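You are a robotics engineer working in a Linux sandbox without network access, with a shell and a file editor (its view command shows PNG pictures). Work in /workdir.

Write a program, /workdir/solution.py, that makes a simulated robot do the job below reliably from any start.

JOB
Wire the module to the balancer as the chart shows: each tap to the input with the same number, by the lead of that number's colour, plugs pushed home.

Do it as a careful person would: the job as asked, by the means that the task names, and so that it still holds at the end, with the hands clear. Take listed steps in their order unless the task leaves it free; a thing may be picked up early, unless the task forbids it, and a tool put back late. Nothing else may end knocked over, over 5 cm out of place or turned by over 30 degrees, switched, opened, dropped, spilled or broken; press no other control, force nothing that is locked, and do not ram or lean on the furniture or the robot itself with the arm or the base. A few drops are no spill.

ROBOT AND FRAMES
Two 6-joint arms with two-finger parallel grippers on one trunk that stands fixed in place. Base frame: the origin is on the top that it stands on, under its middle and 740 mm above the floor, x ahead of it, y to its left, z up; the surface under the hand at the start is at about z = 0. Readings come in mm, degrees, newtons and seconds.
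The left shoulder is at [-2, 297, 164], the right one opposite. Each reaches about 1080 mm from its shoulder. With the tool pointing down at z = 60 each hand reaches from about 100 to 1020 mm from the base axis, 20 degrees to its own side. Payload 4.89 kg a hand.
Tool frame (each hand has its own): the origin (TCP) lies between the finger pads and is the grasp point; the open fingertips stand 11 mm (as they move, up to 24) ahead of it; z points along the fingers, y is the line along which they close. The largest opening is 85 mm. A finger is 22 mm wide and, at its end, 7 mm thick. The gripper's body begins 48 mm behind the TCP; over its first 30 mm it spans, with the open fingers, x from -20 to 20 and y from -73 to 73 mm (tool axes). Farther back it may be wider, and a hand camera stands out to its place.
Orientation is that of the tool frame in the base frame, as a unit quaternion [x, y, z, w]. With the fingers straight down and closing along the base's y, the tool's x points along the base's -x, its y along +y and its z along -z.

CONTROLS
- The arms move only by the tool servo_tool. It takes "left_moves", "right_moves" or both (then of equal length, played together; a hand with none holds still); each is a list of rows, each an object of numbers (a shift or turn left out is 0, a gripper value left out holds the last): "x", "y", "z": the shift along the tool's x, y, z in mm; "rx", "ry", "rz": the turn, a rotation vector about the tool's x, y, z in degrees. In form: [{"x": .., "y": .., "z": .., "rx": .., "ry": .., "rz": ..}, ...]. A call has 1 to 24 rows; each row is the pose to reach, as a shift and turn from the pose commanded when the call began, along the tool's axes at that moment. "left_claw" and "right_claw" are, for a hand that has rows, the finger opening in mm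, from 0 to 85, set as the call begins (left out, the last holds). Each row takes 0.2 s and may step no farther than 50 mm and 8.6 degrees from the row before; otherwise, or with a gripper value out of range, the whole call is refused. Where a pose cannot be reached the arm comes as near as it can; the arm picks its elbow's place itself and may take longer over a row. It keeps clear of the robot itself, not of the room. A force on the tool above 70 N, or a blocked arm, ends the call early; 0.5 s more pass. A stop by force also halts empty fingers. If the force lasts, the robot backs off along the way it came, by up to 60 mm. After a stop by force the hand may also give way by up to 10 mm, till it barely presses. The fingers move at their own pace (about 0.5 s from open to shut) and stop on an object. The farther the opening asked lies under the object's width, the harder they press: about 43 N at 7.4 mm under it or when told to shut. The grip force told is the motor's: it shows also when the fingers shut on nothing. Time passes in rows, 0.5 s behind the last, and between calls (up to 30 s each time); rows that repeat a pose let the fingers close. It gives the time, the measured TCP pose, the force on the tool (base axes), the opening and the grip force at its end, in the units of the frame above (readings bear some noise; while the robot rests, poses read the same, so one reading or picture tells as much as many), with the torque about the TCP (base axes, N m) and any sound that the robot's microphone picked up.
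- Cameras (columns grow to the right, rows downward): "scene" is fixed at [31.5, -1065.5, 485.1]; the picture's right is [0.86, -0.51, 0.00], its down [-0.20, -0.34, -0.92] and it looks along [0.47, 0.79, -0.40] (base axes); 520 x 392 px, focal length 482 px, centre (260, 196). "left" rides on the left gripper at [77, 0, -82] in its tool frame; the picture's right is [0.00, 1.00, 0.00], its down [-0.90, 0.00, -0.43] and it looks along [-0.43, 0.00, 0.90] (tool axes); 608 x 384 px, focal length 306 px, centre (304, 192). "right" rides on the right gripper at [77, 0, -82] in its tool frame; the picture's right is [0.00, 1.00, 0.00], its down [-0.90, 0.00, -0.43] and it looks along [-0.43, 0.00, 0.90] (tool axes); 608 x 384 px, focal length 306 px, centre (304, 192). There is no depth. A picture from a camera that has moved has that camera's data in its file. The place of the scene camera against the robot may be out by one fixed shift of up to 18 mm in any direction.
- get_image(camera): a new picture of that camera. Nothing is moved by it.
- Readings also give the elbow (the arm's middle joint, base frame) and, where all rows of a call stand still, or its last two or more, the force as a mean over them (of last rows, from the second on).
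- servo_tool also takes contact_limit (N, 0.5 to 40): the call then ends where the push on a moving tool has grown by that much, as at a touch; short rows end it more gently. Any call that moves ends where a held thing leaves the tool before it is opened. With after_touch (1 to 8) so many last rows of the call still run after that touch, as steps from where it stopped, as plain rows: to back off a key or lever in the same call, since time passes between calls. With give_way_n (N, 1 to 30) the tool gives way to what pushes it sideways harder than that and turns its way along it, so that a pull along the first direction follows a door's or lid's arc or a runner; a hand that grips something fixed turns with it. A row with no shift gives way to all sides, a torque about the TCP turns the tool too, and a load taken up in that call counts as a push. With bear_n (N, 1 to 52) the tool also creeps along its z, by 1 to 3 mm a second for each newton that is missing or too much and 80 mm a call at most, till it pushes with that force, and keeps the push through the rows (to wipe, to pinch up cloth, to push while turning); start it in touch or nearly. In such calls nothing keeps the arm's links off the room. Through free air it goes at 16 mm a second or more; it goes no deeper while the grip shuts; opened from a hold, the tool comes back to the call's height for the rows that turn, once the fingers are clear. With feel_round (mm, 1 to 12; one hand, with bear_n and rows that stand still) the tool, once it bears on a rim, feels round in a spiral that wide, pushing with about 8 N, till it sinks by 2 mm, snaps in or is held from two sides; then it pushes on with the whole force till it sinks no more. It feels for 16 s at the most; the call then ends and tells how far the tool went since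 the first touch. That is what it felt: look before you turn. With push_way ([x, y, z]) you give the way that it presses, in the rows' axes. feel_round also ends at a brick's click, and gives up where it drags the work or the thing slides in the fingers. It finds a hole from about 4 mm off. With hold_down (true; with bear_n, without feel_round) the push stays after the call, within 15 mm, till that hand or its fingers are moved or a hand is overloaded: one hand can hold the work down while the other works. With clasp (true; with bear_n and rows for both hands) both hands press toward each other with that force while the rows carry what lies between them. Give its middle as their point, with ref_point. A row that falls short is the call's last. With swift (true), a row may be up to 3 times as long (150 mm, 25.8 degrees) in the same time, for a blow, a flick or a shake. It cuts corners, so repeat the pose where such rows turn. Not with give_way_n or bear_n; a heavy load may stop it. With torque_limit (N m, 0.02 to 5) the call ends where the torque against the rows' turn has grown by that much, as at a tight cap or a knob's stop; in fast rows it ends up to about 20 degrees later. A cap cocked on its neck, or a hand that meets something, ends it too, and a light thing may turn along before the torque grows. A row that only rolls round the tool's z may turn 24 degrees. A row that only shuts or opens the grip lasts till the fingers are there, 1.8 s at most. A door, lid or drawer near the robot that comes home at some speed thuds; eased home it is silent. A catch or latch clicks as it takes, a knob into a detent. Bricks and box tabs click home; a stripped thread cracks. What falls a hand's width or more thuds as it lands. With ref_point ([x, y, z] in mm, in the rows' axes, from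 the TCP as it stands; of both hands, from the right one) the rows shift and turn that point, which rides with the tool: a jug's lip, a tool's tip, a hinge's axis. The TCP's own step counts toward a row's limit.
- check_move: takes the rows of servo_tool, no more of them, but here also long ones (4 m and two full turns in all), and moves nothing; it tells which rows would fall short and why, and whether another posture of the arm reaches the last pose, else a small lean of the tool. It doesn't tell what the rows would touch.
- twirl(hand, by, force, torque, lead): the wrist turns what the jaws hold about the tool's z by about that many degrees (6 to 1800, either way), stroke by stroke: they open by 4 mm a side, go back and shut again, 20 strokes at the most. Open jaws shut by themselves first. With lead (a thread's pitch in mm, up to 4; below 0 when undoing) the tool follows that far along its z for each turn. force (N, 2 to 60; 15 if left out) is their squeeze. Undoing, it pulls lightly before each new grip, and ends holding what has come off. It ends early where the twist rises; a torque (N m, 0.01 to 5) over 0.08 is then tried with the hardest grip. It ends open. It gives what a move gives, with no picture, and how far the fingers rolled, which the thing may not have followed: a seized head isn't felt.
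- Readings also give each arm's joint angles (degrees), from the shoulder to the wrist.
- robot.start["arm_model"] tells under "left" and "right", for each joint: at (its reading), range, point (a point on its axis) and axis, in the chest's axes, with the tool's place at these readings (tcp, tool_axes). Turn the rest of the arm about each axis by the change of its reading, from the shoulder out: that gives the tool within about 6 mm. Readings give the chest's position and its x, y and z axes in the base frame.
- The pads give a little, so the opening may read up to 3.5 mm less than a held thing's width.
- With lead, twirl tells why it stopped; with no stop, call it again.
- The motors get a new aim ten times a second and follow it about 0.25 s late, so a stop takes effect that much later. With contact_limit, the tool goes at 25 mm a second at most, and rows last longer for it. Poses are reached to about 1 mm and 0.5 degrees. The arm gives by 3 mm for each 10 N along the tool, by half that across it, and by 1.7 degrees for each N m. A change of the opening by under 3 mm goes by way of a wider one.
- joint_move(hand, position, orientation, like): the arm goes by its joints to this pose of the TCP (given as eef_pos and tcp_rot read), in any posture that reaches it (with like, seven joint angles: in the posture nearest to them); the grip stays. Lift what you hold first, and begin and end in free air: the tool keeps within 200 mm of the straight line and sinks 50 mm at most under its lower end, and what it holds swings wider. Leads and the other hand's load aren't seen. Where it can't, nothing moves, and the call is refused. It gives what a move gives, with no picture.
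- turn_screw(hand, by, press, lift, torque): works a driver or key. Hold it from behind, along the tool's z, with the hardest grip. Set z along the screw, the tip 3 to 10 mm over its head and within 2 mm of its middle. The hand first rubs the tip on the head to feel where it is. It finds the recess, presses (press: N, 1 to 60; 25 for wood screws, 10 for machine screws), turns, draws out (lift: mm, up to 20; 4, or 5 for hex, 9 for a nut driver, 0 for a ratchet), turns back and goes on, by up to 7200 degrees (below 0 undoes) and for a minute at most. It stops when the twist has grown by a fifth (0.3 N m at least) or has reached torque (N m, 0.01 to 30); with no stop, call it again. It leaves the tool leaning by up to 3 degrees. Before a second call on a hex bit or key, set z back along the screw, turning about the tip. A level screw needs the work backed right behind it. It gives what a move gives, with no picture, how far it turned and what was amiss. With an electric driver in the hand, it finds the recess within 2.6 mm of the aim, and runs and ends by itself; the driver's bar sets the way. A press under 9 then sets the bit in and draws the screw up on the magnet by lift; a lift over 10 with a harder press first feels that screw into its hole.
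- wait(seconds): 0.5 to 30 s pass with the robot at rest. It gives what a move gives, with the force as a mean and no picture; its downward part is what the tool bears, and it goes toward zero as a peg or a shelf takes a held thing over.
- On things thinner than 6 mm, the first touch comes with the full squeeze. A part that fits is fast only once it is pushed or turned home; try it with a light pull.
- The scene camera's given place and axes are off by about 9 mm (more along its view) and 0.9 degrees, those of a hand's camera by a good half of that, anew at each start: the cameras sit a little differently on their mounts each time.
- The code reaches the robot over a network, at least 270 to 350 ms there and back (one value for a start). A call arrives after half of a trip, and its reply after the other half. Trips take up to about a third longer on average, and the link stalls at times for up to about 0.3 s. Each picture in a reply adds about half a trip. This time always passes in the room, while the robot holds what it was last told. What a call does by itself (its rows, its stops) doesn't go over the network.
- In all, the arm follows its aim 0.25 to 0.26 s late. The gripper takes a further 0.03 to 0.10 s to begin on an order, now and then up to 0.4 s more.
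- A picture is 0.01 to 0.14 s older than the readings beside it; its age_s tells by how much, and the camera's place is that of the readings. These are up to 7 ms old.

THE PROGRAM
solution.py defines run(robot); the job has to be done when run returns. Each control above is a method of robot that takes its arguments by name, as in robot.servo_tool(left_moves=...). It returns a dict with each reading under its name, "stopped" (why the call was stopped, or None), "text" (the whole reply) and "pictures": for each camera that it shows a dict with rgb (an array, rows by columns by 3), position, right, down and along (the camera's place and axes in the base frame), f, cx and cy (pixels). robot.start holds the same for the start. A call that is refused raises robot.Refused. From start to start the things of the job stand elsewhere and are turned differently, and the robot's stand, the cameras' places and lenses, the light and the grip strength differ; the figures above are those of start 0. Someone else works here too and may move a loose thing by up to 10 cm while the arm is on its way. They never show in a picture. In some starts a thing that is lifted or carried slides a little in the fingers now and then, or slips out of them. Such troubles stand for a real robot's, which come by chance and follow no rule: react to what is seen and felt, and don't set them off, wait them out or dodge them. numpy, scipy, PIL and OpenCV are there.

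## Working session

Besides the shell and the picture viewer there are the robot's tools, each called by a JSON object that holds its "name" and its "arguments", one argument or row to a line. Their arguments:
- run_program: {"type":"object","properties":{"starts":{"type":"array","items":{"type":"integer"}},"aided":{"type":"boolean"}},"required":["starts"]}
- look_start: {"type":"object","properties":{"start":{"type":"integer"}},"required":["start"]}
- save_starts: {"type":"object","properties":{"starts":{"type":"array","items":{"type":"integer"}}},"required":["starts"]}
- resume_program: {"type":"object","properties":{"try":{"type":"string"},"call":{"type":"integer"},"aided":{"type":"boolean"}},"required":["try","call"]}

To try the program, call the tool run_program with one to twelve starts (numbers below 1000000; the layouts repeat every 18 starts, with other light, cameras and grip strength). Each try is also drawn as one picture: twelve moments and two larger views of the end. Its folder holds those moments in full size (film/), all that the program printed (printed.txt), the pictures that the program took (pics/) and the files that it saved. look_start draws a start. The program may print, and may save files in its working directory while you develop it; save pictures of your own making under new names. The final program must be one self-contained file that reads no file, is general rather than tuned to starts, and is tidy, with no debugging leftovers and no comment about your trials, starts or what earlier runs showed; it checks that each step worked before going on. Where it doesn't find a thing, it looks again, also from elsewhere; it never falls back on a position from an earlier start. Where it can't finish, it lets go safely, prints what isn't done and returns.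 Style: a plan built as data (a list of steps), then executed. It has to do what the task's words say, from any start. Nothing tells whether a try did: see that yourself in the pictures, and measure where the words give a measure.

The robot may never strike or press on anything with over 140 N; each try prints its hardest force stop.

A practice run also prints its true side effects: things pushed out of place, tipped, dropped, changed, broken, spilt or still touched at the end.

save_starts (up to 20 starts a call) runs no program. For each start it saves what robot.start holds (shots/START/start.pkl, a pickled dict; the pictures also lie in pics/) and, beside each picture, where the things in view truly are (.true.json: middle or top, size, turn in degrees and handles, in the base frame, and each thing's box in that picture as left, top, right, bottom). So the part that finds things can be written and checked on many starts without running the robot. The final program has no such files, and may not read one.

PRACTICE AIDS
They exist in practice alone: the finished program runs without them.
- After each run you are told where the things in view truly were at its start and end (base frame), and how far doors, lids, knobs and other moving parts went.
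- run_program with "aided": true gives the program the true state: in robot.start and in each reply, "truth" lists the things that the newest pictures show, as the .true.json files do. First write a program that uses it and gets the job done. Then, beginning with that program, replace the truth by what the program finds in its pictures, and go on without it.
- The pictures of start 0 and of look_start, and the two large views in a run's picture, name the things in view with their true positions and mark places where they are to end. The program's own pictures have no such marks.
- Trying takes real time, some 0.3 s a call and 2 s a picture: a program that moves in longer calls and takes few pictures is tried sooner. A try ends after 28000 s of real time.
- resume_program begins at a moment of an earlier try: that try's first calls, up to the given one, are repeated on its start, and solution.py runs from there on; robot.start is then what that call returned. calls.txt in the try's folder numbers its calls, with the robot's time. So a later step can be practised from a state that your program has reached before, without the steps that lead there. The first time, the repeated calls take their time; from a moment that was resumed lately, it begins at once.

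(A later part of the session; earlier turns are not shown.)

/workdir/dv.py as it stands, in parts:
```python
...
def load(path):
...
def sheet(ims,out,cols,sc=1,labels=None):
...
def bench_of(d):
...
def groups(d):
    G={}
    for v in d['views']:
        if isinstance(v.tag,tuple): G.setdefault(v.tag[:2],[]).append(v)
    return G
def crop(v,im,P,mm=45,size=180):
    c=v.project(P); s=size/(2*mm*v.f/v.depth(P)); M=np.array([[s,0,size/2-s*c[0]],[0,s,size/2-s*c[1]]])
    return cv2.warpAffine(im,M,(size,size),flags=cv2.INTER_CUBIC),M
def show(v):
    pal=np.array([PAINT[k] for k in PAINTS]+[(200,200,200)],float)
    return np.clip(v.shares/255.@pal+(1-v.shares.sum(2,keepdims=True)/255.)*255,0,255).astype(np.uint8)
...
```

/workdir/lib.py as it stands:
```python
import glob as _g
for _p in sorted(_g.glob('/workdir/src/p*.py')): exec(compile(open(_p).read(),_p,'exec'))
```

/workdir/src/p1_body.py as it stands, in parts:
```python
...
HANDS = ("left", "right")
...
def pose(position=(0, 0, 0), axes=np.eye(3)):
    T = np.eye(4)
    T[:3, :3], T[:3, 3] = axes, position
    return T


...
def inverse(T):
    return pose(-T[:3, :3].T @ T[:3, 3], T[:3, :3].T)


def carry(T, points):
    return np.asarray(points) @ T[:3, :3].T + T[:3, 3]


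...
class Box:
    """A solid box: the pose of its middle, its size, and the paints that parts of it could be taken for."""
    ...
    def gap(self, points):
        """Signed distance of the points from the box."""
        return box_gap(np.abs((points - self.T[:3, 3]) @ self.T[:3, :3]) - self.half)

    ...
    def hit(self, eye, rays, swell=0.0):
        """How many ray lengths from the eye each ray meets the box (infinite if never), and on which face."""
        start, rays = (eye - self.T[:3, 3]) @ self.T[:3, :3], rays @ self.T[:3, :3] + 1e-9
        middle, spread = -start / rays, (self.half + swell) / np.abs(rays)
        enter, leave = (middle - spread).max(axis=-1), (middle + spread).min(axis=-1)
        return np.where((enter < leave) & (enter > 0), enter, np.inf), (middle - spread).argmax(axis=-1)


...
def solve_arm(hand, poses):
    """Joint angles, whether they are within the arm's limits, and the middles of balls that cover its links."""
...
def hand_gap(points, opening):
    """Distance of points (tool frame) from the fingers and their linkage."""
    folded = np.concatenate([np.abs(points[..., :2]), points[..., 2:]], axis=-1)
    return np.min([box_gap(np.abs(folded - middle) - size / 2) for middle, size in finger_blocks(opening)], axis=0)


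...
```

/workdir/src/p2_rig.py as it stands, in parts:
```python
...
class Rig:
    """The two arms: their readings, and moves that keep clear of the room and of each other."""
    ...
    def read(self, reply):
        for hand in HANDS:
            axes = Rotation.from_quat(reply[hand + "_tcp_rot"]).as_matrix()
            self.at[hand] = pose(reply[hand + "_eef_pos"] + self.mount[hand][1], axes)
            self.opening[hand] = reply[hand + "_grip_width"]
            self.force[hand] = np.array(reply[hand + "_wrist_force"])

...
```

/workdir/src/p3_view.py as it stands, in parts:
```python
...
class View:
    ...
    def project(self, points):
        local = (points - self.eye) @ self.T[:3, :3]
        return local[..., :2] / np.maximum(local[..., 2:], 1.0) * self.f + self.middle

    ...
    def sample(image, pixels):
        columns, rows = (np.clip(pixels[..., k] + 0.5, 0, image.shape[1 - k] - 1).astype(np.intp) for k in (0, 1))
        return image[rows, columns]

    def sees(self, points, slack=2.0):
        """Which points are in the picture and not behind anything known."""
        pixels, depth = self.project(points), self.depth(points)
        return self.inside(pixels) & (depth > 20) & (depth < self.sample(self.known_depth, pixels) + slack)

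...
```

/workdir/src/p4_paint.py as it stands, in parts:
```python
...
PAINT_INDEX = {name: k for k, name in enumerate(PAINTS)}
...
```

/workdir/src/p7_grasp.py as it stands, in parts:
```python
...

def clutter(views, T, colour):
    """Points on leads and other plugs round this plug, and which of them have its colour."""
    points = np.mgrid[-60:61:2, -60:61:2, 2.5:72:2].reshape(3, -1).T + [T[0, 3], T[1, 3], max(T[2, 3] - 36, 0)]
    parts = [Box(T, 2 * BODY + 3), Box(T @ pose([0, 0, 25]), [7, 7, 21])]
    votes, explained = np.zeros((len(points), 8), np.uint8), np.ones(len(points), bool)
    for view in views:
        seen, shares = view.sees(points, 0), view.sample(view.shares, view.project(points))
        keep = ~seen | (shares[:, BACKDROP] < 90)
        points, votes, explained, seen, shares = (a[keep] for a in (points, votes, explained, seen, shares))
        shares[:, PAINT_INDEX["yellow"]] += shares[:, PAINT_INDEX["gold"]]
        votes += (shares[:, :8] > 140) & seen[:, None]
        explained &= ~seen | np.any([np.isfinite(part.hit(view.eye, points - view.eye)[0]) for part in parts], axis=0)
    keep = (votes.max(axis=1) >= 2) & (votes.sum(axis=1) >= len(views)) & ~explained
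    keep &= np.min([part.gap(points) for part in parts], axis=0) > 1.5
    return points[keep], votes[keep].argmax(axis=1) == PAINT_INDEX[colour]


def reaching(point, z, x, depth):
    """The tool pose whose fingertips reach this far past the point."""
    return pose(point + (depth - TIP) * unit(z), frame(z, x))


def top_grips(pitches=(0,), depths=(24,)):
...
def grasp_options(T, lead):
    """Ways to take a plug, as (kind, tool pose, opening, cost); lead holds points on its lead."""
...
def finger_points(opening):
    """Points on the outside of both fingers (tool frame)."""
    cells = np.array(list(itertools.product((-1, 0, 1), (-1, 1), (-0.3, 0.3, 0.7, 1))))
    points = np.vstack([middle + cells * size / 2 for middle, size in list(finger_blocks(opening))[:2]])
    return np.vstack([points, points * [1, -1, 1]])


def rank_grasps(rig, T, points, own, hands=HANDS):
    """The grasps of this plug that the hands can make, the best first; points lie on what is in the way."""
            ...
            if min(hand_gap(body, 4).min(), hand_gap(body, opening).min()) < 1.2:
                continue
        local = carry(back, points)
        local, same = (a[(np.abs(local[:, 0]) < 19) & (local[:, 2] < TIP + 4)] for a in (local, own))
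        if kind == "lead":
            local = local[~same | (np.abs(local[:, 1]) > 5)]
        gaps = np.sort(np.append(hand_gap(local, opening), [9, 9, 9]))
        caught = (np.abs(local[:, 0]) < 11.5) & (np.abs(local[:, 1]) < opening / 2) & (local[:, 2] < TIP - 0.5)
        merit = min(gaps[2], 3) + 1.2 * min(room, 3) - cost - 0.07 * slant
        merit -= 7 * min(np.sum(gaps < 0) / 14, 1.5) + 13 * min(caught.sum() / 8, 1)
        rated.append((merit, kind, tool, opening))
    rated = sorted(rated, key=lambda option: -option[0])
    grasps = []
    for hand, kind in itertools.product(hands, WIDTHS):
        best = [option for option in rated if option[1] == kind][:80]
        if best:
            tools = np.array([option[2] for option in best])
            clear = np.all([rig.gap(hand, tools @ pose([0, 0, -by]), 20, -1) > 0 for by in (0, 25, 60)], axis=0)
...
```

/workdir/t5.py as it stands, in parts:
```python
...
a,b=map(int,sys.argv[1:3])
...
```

View /workdir/v/a.png

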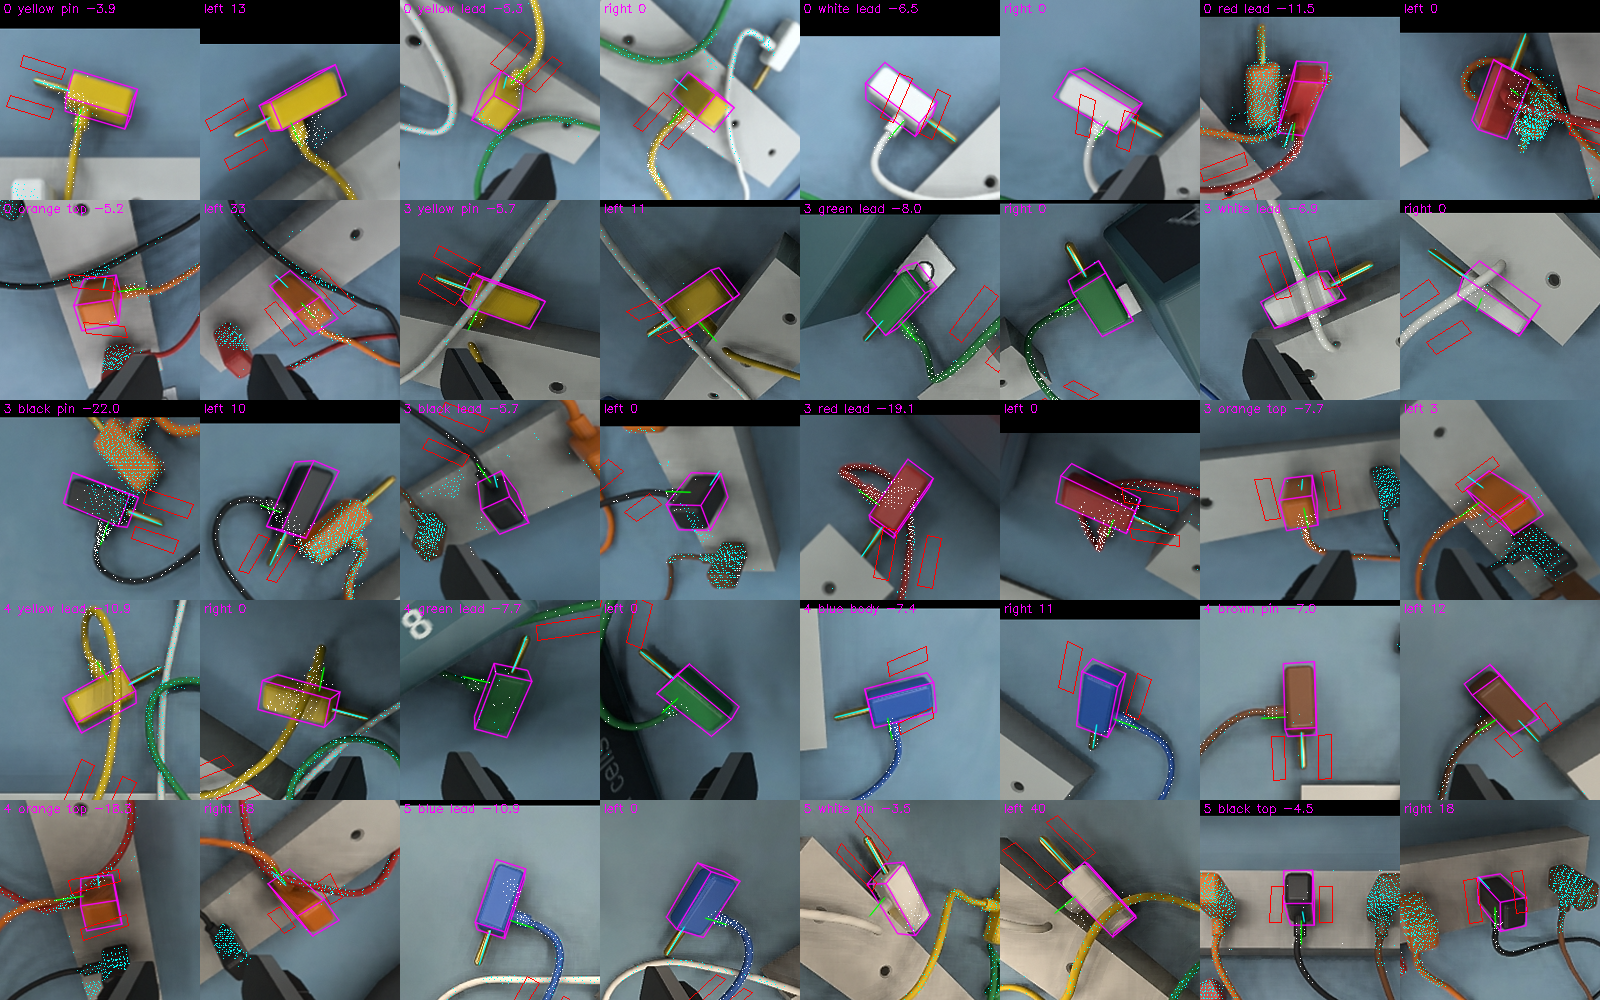

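```bash
cd /workdir && cat > t6.py <<'EOF'
from dv import *
import pickle
F=pickle.load(open('fits.pkl','rb'))
rig=Rig.__new__(Rig)
for o in F:
  if (o['s'],o['key']) in [(0,('yellow',0)),(0,('yellow',1)),(3,('orange',1)),(3,('black',1)),(4,('brown',0)),(4,('brown',1)),(5,('blue',0)),(5,('blue',1)),(3,('green',0)),(4,('green',0)),(4,('blue',0))]:
    T=o['T'];points,own=o['pts'],o['own'];rig.solids=o['solids']
    things = [solid for solid in rig.solids if solid.gap(T[:3, 3]) < 140]
    options=grasp_options(T, points[own])
    apart = ~own | (Box(T @ pose([12, 0, BOOT_AT]), [16, 4, 4]).gap(points) > 5)
    apart &= Box(T, 2 * BODY).gap(points) > np.where(own, 5, 3)
    points, own = points[apart], own[apart]
    R=[]
    for kind, tool, opening, cost in options:
        if kind not in('pin','top'): continue
        slant = np.degrees(np.arccos(np.clip(-tool[2, 2], -1, 1)))
        if slant>52: continue
        fingers = carry(tool, finger_points(opening)); room = min([thing.gap(fingers).min() for thing in things] + [9])
        local = carry(inverse(tool), points); local=local[(np.abs(local[:, 0]) < 19) & (local[:, 2] < TIP + 4)]
        gaps = np.sort(np.append(hand_gap(local, opening), [9, 9, 9]))
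        caught = (np.abs(local[:, 0]) < 11.5) & (np.abs(local[:, 1]) < opening / 2) & (local[:, 2] < TIP - 0.5)
        R.append((cost+.07*slant,kind,round(cost,1),round(slant),round(room,1),int((gaps<0).sum()),int(caught.sum()),[np.min([rig.gap(h, tool @ pose([0, 0, -by]), 20, -1) for by in (0, 25, 60)]).round(1) for h in HANDS],tool))
    R.sort(key=lambda r:r[0]); print(o['s'],o['key'],T[:3,3],T[2,:3],len(R))
    for r in R[:2]: print('   ',[float(x) if isinstance(x,np.floating) else ([float(y) for y in x] if isinstance(x,list) else x) for x in r[1:-1]],[solve_arm(h,r[-1])[0].round()[0] for h in HANDS])
EOF
python3 t6.py
```

```text
0 ('yellow', 0) [ 207.72 -473.75    7.24] [0.18 0.98 0.07] 216
    ['pin', 2.2, 0, 9, 11, 0, [-99.0, -99.0]] [array([ 73.,  83.,   0.,  83.,  90., -32.]), array([-86., -69., 166.,  97.,  90.,  19.])]
    ['pin', 2.0, 4, 9, 24, 0, [-99.0, -99.0]] [array([ 72.,  76.,  14.,  94.,  88., -33.]), array([-81., -73., 167.,  98.,  92.,  24.])]
0 ('yellow', 1) [ 480.16 -457.67   40.85] [ 0.04  0.02 -1.  ] 60
    ['top', 0.0, 3, 8.4, 0, 13, [-99.0, 9.5]] [array([  56.,   81.,    0.,   79.,   89., -125.]), array([-24.,   6., 131., 134.,  90., 158.])]
    ['top', 0.8, 3, 8.3, 0, 13, [-99.0, 9.5]] [array([  56.,   81.,    0.,   79.,   89., -125.]), array([-24.,   6., 131., 134.,  90., 158.])]
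3 ('green', 0) [ 258.11 -154.2     8.96] [-0.03  0.99 -0.15] 38
    ['pin', 2.6, 0, -7.0, 1, 1, [-12.5, -12.5]] [array([  61.,   28.,  106.,  134.,   90., -121.]), array([  32.,   -5.,  150.,  145.,   90., -146.])]
    ['pin', 2.8, 0, -7.0, 1, 1, [-12.5, -12.5]] [array([  61.,   28.,  106.,  134.,   90., -121.]), array([  32.,   -5.,  150.,  145.,   90., -146.])]
3 ('black', 1) [259.7  301.16  38.94] [ 0.04 -0.04 -1.  ] 60
    ['top', 0.0, 3, 6.2, 26, 12, [-99.0, 7.4]] [array([ -2., -34., 159., 128.,  92.,  -4.]), array([ 65.,  42.,  78., 122.,  91.,  67.])]
    ['top', 0.8, 3, 6.1, 33, 3, [-99.0, 7.4]] [array([ -2., -34., 159., 128.,  92.,  -4.]), array([ 65.,  42.,  78., 122.,  91.,  67.])]
3 ('orange', 1) [259.84 258.82  39.69] [ 0.06  0.01 -1.  ] 60
    ['top', 0.0, 3, 7.2, 0, 21, [8.3, 8.3]] [array([  7., -28., 157., 132.,  90.,   5.]), array([ 64.,  38.,  84., 122.,  93.,  66.])]
    ['top', 0.8, 3, 7.1, 0, 21, [8.3, 8.3]] [array([  7., -28., 157., 132.,  90.,   5.]), array([ 64.,  38.,  84., 122.,  93.,  66.])]
4 ('green', 0) [334.36  38.06   6.03] [ 0.07 -1.    0.04] 106
    ['pin', 2.1, 0, 9, 0, 0, [2.0, -99.0]] [array([ 41.,  16., 126., 142.,  90., -91.]), array([ 44.,  19., 121., 140.,  90., 177.])]
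    ['pin', 2.0, 2, 9, 0, 0, [2.1, -99.0]] [array([ 40.,  15., 126., 141.,  88., -92.]), array([ 44.,  19., 120., 137.,  90., 177.])]
4 ('blue', 0) [ 543.98 -147.28   12.7 ] [-0.19  0.92 -0.35] 6
    ['pin', 3.7, 0, 2.0, 4, 2, [2.0, -99.0]] [array([  41.,   43.,   79.,  122.,   90., -125.]), array([  15.,   21.,  118.,  139.,   90., -179.])]
    ['pin', 3.7, 0, 2.0, 4, 2, [2.0, -99.0]] [array([  41.,   43.,   79.,  122.,   90., -125.]), array([  15.,   21.,  118.,  139.,   90., -179.])]
4 ('brown', 0) [545.61 564.33   6.52] [-0.09 -1.    0.04] 134
    ['pin', 2.1, 0, 4.2, 11, 15, [2.0, -99.0]] [array([-34.,  16., 126., 141.,  90., 148.]), array([  58.,   84.,    0.,   84.,   90., -124.])]
    ['pin', 2.0, 2, 3.9, 11, 15, [2.1, -99.0]] [array([-33.,  16., 124., 138.,  91., 149.]), array([  58.,   84.,    0.,   83.,   88., -124.])]
4 ('brown', 1) [274.3  618.28   6.06] [-0.02  1.    0.03] 106
    ['pin', 2.1, 0, 9, 0, 0, [2.0, -99.0]] [array([ -64.,  -10.,  153.,  144.,   90., -112.]), array([ 70.,  84.,   0.,  84.,  90., 117.])]
    ['pin', 2.0, 2, 9, 0, 0, [2.1, -99.0]] [array([ -66.,  -10.,  153.,  143.,   88., -114.]), array([ 70.,  84.,   0.,  83.,  92., 118.])]
5 ('blue', 0) [ 486.26 -261.54    6.68] [-0.04 -1.   -0.  ] 100
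    ['pin', 2.0, 0, 9, 0, 0, [2.0, 2.0]] [array([ 46.,  50.,  66., 116.,  90., 110.]), array([  6.,  15., 126., 142.,  90., -58.])]
    ['pin', 2.0, 0, 9, 0, 0, [2.0, 2.0]] [array([ 46.,  50.,  66., 116.,  90., 110.]), array([  7.,  15., 126., 141.,  90., -57.])]
5 ('blue', 1) [ 231.53 -381.74    5.74] [0.02 1.   0.02] 98
    ['pin', 2.1, 0, 9, 27, 14, [2.0, -99.0]] [array([ 66.,  53.,  60., 113.,  90.,  93.]), array([-26., -38., 164., 126.,  90., -53.])]
    ['pin', 2.0, 1, 9, 27, 14, [2.1, -99.0]] [array([ 67.,  53.,  59., 112.,  91.,  94.]), array([-28., -41., 165., 125.,  89., -55.])]
```

```bash
cd /workdir && cat > t6.py <<'EOF'
from dv import *
import pickle
F=pickle.load(open('fits.pkl','rb'))
D={};ims=[]
for o in F:
  if (o['s'],o['key']) in [(0,('yellow',0)),(0,('yellow',1)),(3,('orange',1)),(3,('black',1)),(4,('brown',0)),(5,('blue',1))]:
    T=o['T'];points,own=o['pts'],o['own']
    apart = ~own | (Box(T @ pose([12, 0, BOOT_AT]), [16, 4, 4]).gap(points) > 5)
    apart &= Box(T, 2 * BODY).gap(points) > np.where(own, 5, 3)
    L=carry(inverse(T),points[apart]); k=(np.abs(L[:,0])<12)&(np.abs(L[:,1])<16)&(L[:,2]<42)&(L[:,2]>-20)
    print(o['s'],o['key'],k.sum(),own[apart][k].sum(),L[k].min(0),L[k].max(0),np.median(L[k],0))
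    if o['s'] not in D: d=load(f"runs/010_start{o['s']}/data.pkl"); b=bench_of(d); D={o['s']:groups(d)}
    V=b.see(D[o['s']][o['key']])
    for v in V:
        im,M=crop(v,v.rgb,T[:3,3],40,220); ims.append(im); im=crop(v,show(v),T[:3,3],40,220)[0]
        for x,y in np.round((v.project(points[apart][k])@M[:,:2].T+M[:,2])).astype(int): im[y:y+2,x:x+2]=(0,255,0)
        ims.append(im)
sheet(ims,'v/a.png',6)
EOF
python3 t6.py
```

```text
0 ('yellow', 0) 32 30 [7.98 1.2  1.36] [11.96 15.31 16.03] [10.39 12.75  9.29]Traceback (most recent call last):
  File "/workdir/t6.py", line 11, in <module>
    print(o['s'],o['key'],k.sum(),own[apart][k].sum(),L[k].min(0),L[k].max(0),np.median(L[k],0))
                                                      ~~~~~~~~^^^
    return umr_minimum(a, axis, None, out, keepdims, initial, where)
ValueError: zero-size array to reduction operation minimum which has no identity
```

View /workdir/v/a.png

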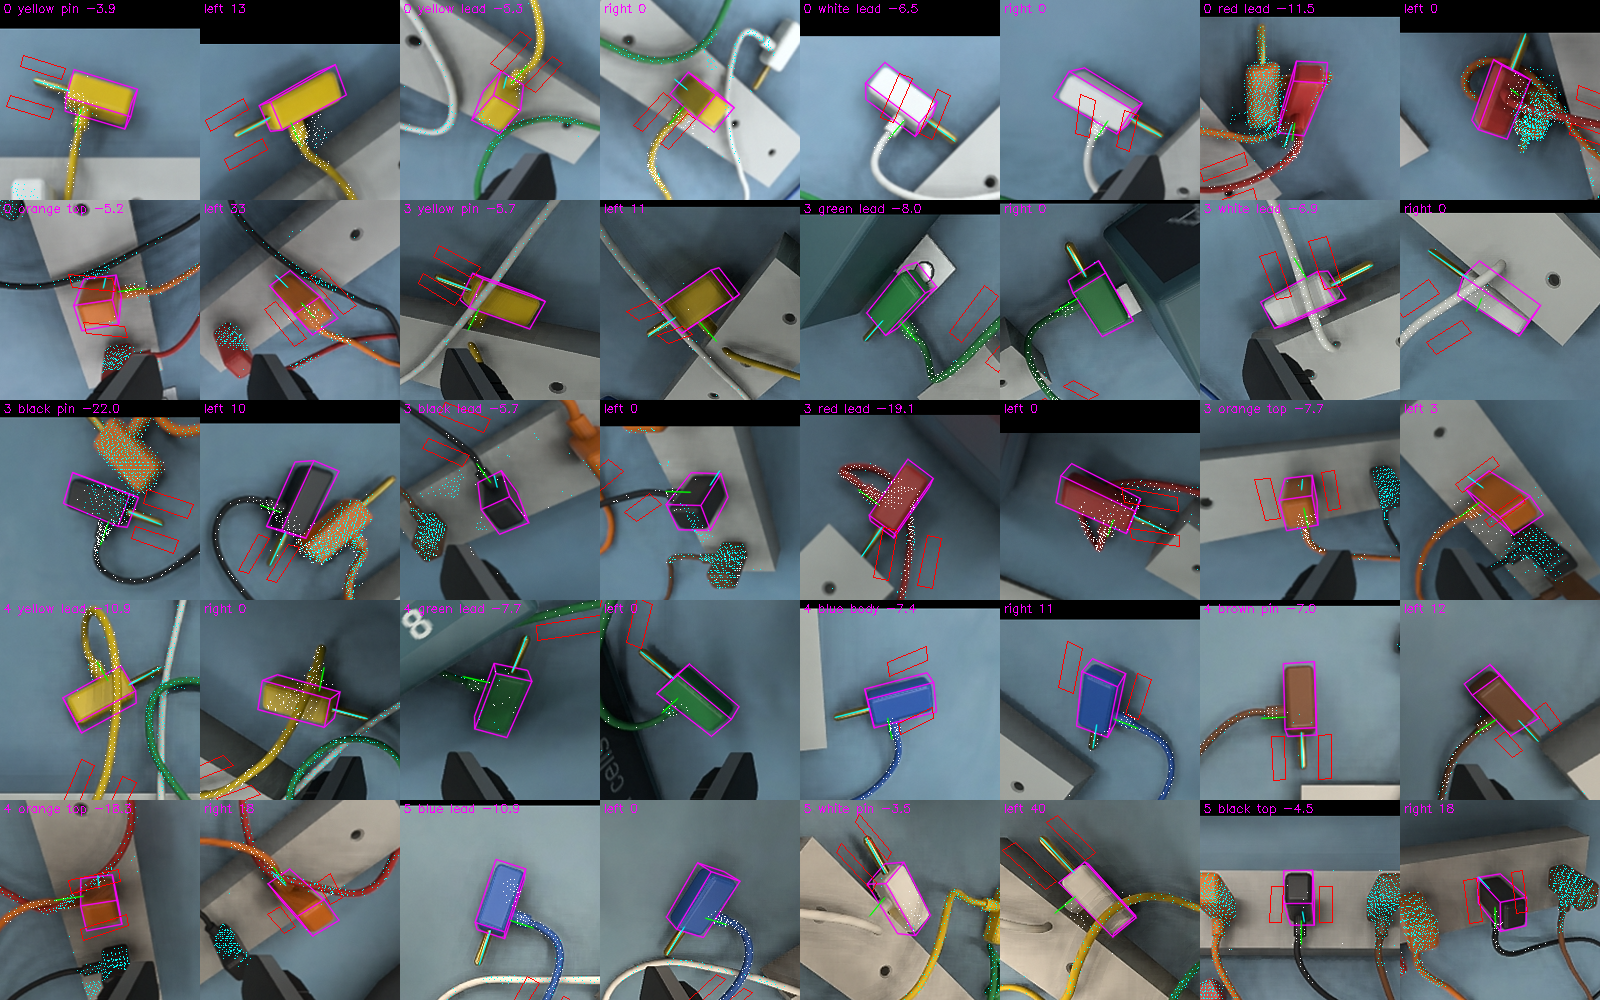

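```bash
cd /workdir && python3 - <<'EOF'
s=open('src/p7_grasp.py').read()
a=s.index('def clutter'); b=s.index('def reaching')
new='''def clutter(views, T, colour):
    """Points on leads and other plugs round this plug, and which of them have its colour."""
    points = np.mgrid[-60:61:2, -60:61:2, 2:72:2].reshape(3, -1).T + [T[0, 3], T[1, 3], max(T[2, 3] - 36, 0)]
    parts = [Box(T, 2 * BODY + 2), Box(T @ pose([0, 0, 25]), [6, 6, 21])]
    least, votes = np.full((len(points), 8), 255, np.uint8), np.zeros((len(points), 8), np.uint8)
    for view in views:
        seen, shares = view.sees(points, 0), view.sample(view.shares, view.project(points))
        shares[:, PAINT_INDEX["yellow"]] += shares[:, PAINT_INDEX["gold"]]
        body, pin = (part.hit(view.eye, points - view.eye)[0] for part in parts)
        seen &= np.minimum(body, pin) > 1
        least[seen] = np.minimum(least, shares[:, :8])[seen]
        votes[seen] += 1
        votes[seen & np.isfinite(body), PAINT_INDEX[colour]] -= 1
        votes[seen & np.isfinite(pin) & np.isinf(body), PAINT_INDEX["yellow"]] -= 1
        keep = least.max(axis=1) > 110
        points, least, votes = points[keep], least[keep], votes[keep]
    least[votes < 2] = 0
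    keep = (least.max(axis=1) > 110) & (np.min([part.gap(points) for part in parts], axis=0) > 2)
    return points[keep], least[keep].argmax(axis=1) == PAINT_INDEX[colour]


'''
s=s[:a]+new+s[b:]
s=s.replace('''    apart &= Box(T, 2 * BODY).gap(points) > np.where(own, 5, 3)
''','')
open('src/p7_grasp.py','w').write(s)
EOF
cat > t4b.py <<'EOF'
from dv import *
import time
F=pickle.load(open('fits.pkl','rb')); D={}; t=0
for o in F:
    if o['s'] not in D: d=load(f"runs/010_start{o['s']}/data.pkl"); b=bench_of(d); D={o['s']:groups(d)}
    V=b.see(D[o['s']][o['key']]); t-=time.process_time(); o['pts'],o['own']=clutter(V,o['T'],o['key'][0]); t+=time.process_time()
    for v in V: del v.shares, v.known_depth
pickle.dump(F,open('fits.pkl','wb')); print(t/len(F))
EOF
python3 t4b.py; python3 t5.py 0 20
```

```text
0.22940422204273506
Counter({'pin': 65, 'top': 28, 'lead': 16, 'body': 8}) 42 0.293770187991453
```

View /workdir/v/a.png

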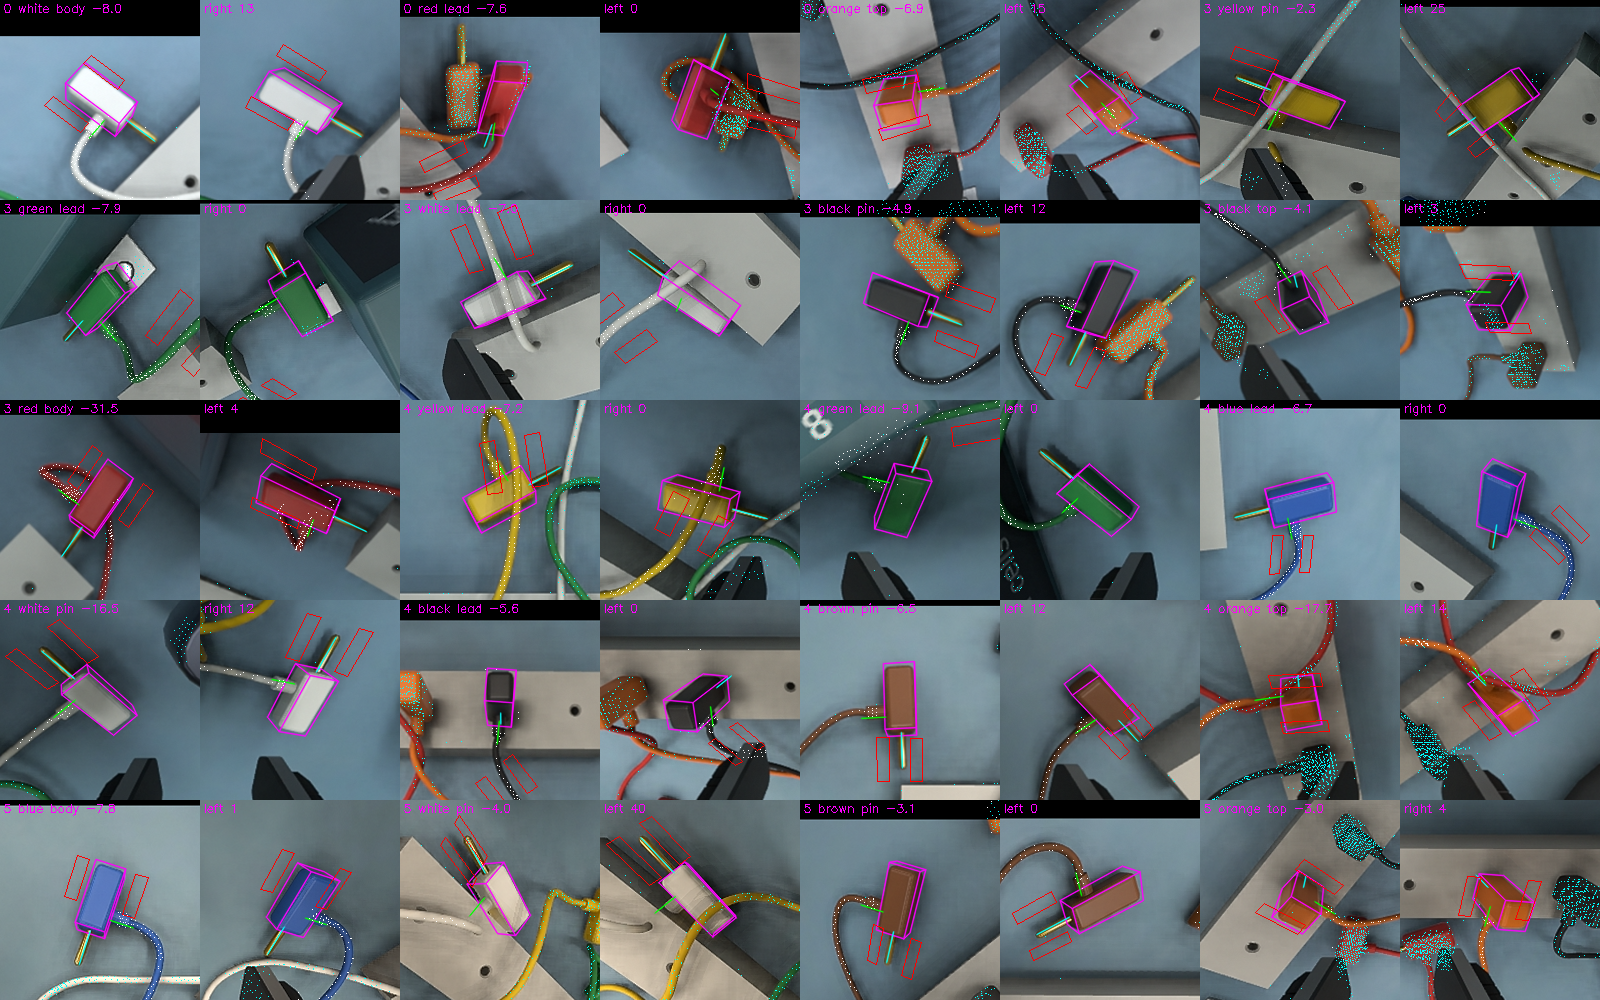

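```bash
cd /workdir && cat > t6.py <<'EOF'
from dv import *
import pickle
F=pickle.load(open('fits.pkl','rb'))
D={};ims=[];rig=Rig.__new__(Rig)
for o in F:
  if (o['s'],o['key']) in [(4,('brown',0)),(4,('black',0)),(4,('white',1)),(3,('black',1)),(5,('brown',0)),(5,('brown',1))]:
    T=o['T'];points,own=o['pts'],o['own'];rig.solids=o['solids']
    G=[g for g in rank_grasps(rig,T,points[:0],own[:0]) if g.kind in('pin','top')]; g=G[0]
    L=carry(inverse(g.T),points); k=(hand_gap(L,g.opening)<0)|((np.abs(L[:,0])<11.5)&(np.abs(L[:,1])<g.opening/2)&(L[:,2]<TIP-.5))
    print(o['s'],o['key'],g.kind,round(g.merit,1),k.sum(),own[k].sum(),*([f(L[k],axis=0) for f in(np.min,np.max,np.median)] if k.any() else []))
    if o['s'] not in D: d=load(f"runs/010_start{o['s']}/data.pkl"); b=bench_of(d); D={o['s']:groups(d)}
    V=b.see(D[o['s']][o['key']])
    for v in V:
        im,M=crop(v,v.rgb,T[:3,3],70,200); ims.append(im); im=crop(v,show(v),T[:3,3],70,200)[0]
        for x,y in np.round((v.project(points[k])@M[:,:2].T+M[:,2])).astype(int): im[y:y+2,x:x+2]=(0,255,0)
        ims.append(im)
sheet(ims,'v/a.png',6)
EOF
python3 t6.py
```

```text
3 ('black', 1) top 3.5 4 0 [ -5.11 -19.35   4.64] [ 0.47 22.81 15.39] [ -0.7  -16.39   8.09]
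4 ('white', 1) pin 0.5 11 1 [ -4.63 -12.07 -41.92] [ 10.37  31.2  -20.38] [  1.68  21.67 -29.75]
4 ('black', 0) top 3.0 8 6 [ -7.47 -39.41 -19.18] [8.67 9.39 9.51] [-5.6   9.18  4.64]
4 ('brown', 0) pin 2.5 8 0 [-12.96 -37.06 -45.41] [  9.62  -3.12 -21.41] [  1.68 -25.63 -38.41]
5 ('brown', 0) pin 2.8 4 0 [-10.04  -9.63 -43.41] [16.83 60.13 -3.41] [ -6.75   0.15 -14.41]
5 ('brown', 1) top 3.1 0 0
```

View /workdir/v/a.png

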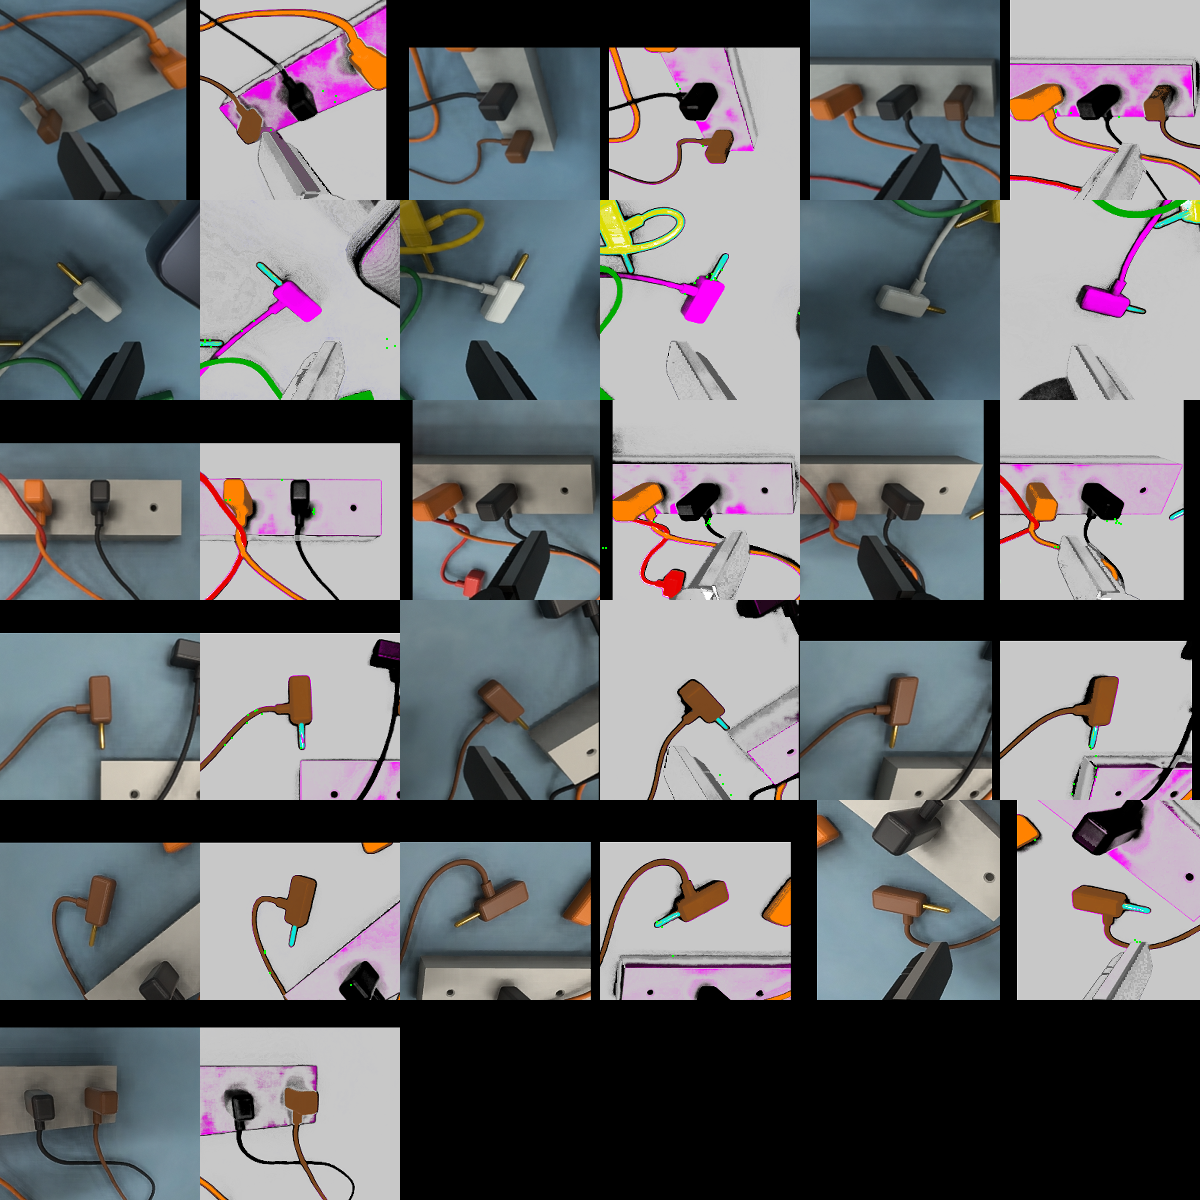

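```bash
cd /workdir && python3 - <<'EOF'
s=open('src/p7_grasp.py').read()
a=s.index('def clutter'); b=s.index('def reaching')
new='''def clutter(views, T, colour):
    """Points on leads and other plugs round this plug, and which of them have its colour."""
    shape, corner = (61, 61, 35), np.array([T[0, 3] - 60, T[1, 3] - 60, max(T[2, 3] - 34, 2)])
    cells = np.indices(shape).reshape(3, -1).T
    parts = [Box(T, 2 * BODY + 2), Box(T @ pose([0, 0, 25]), [6, 6, 21])]
    alive, votes = np.ones((len(cells), 8), bool), np.zeros((len(cells), 8), np.int8)
    for view in views:
        points = corner + 2 * cells
        shares = view.shares[..., :8].copy()
        shares[..., PAINT_INDEX["yellow"]] += view.shares[..., PAINT_INDEX["gold"]]
        shares = cv2.morphologyEx(shares, cv2.MORPH_OPEN, np.ones((3, 3), np.uint8))
        pixels = view.project(points)
        body, pin = (part.hit(view.eye, points - view.eye)[0] for part in parts)
        seen = view.sees(points, 0) & (np.minimum(body, pin) > 1)
        alive &= ~seen[:, None] | (view.sample(shares, pixels) > 100)
        telling = np.tile(seen[:, None], 8)
        telling[:, PAINT_INDEX["white"]] &= np.isinf(view.sample(view.known_depth, pixels))
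        telling[:, PAINT_INDEX["yellow"]] &= np.isinf(pin)
        telling[:, PAINT_INDEX[colour]] &= np.isinf(body)
        cells, alive, votes = (a[alive.any(axis=1)] for a in (cells, alive, votes + telling))
    points = corner + 2.0 * cells
    alive &= (votes >= 2) & (np.min([part.gap(points) for part in parts], axis=0) > 2)[:, None]
    for flags in alive.T:
        grid = np.zeros(shape, bool)
        grid[tuple(cells[flags].T)] = True
        lumps = ndimage.label(grid, np.ones((3, 3, 3)))[0][tuple(cells[flags].T)]
        flags[flags] = np.bincount(lumps)[lumps] >= 16
    return points[alive.any(axis=1)], alive[alive.any(axis=1), PAINT_INDEX[colour]]


'''
s=s[:a]+new+s[b:]
s=s.replace('''        gaps = np.sort(np.append(hand_gap(local, opening), [9, 9, 9]))
''','''        gaps = np.sort(np.append(hand_gap(local, opening), [9] * 5))
''').replace("merit = min(gaps[2], 3)","merit = np.clip(gaps[4], 0, 3)").replace("7 * min(np.sum(gaps < 0) / 14, 1.5) + 13 * min(caught.sum() / 8, 1)","7 * min(np.sum(gaps < 0) / 25, 1.5) + 13 * min(caught.sum() / 16, 1)")
open('src/p7_grasp.py','w').write(s)
EOF
python3 t4b.py; python3 t5.py 0 20
```

```text
0.25070122977777765
Counter({'pin': 65, 'top': 28, 'lead': 15, 'body': 8, None: 1}) 31 0.284687557025641
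```

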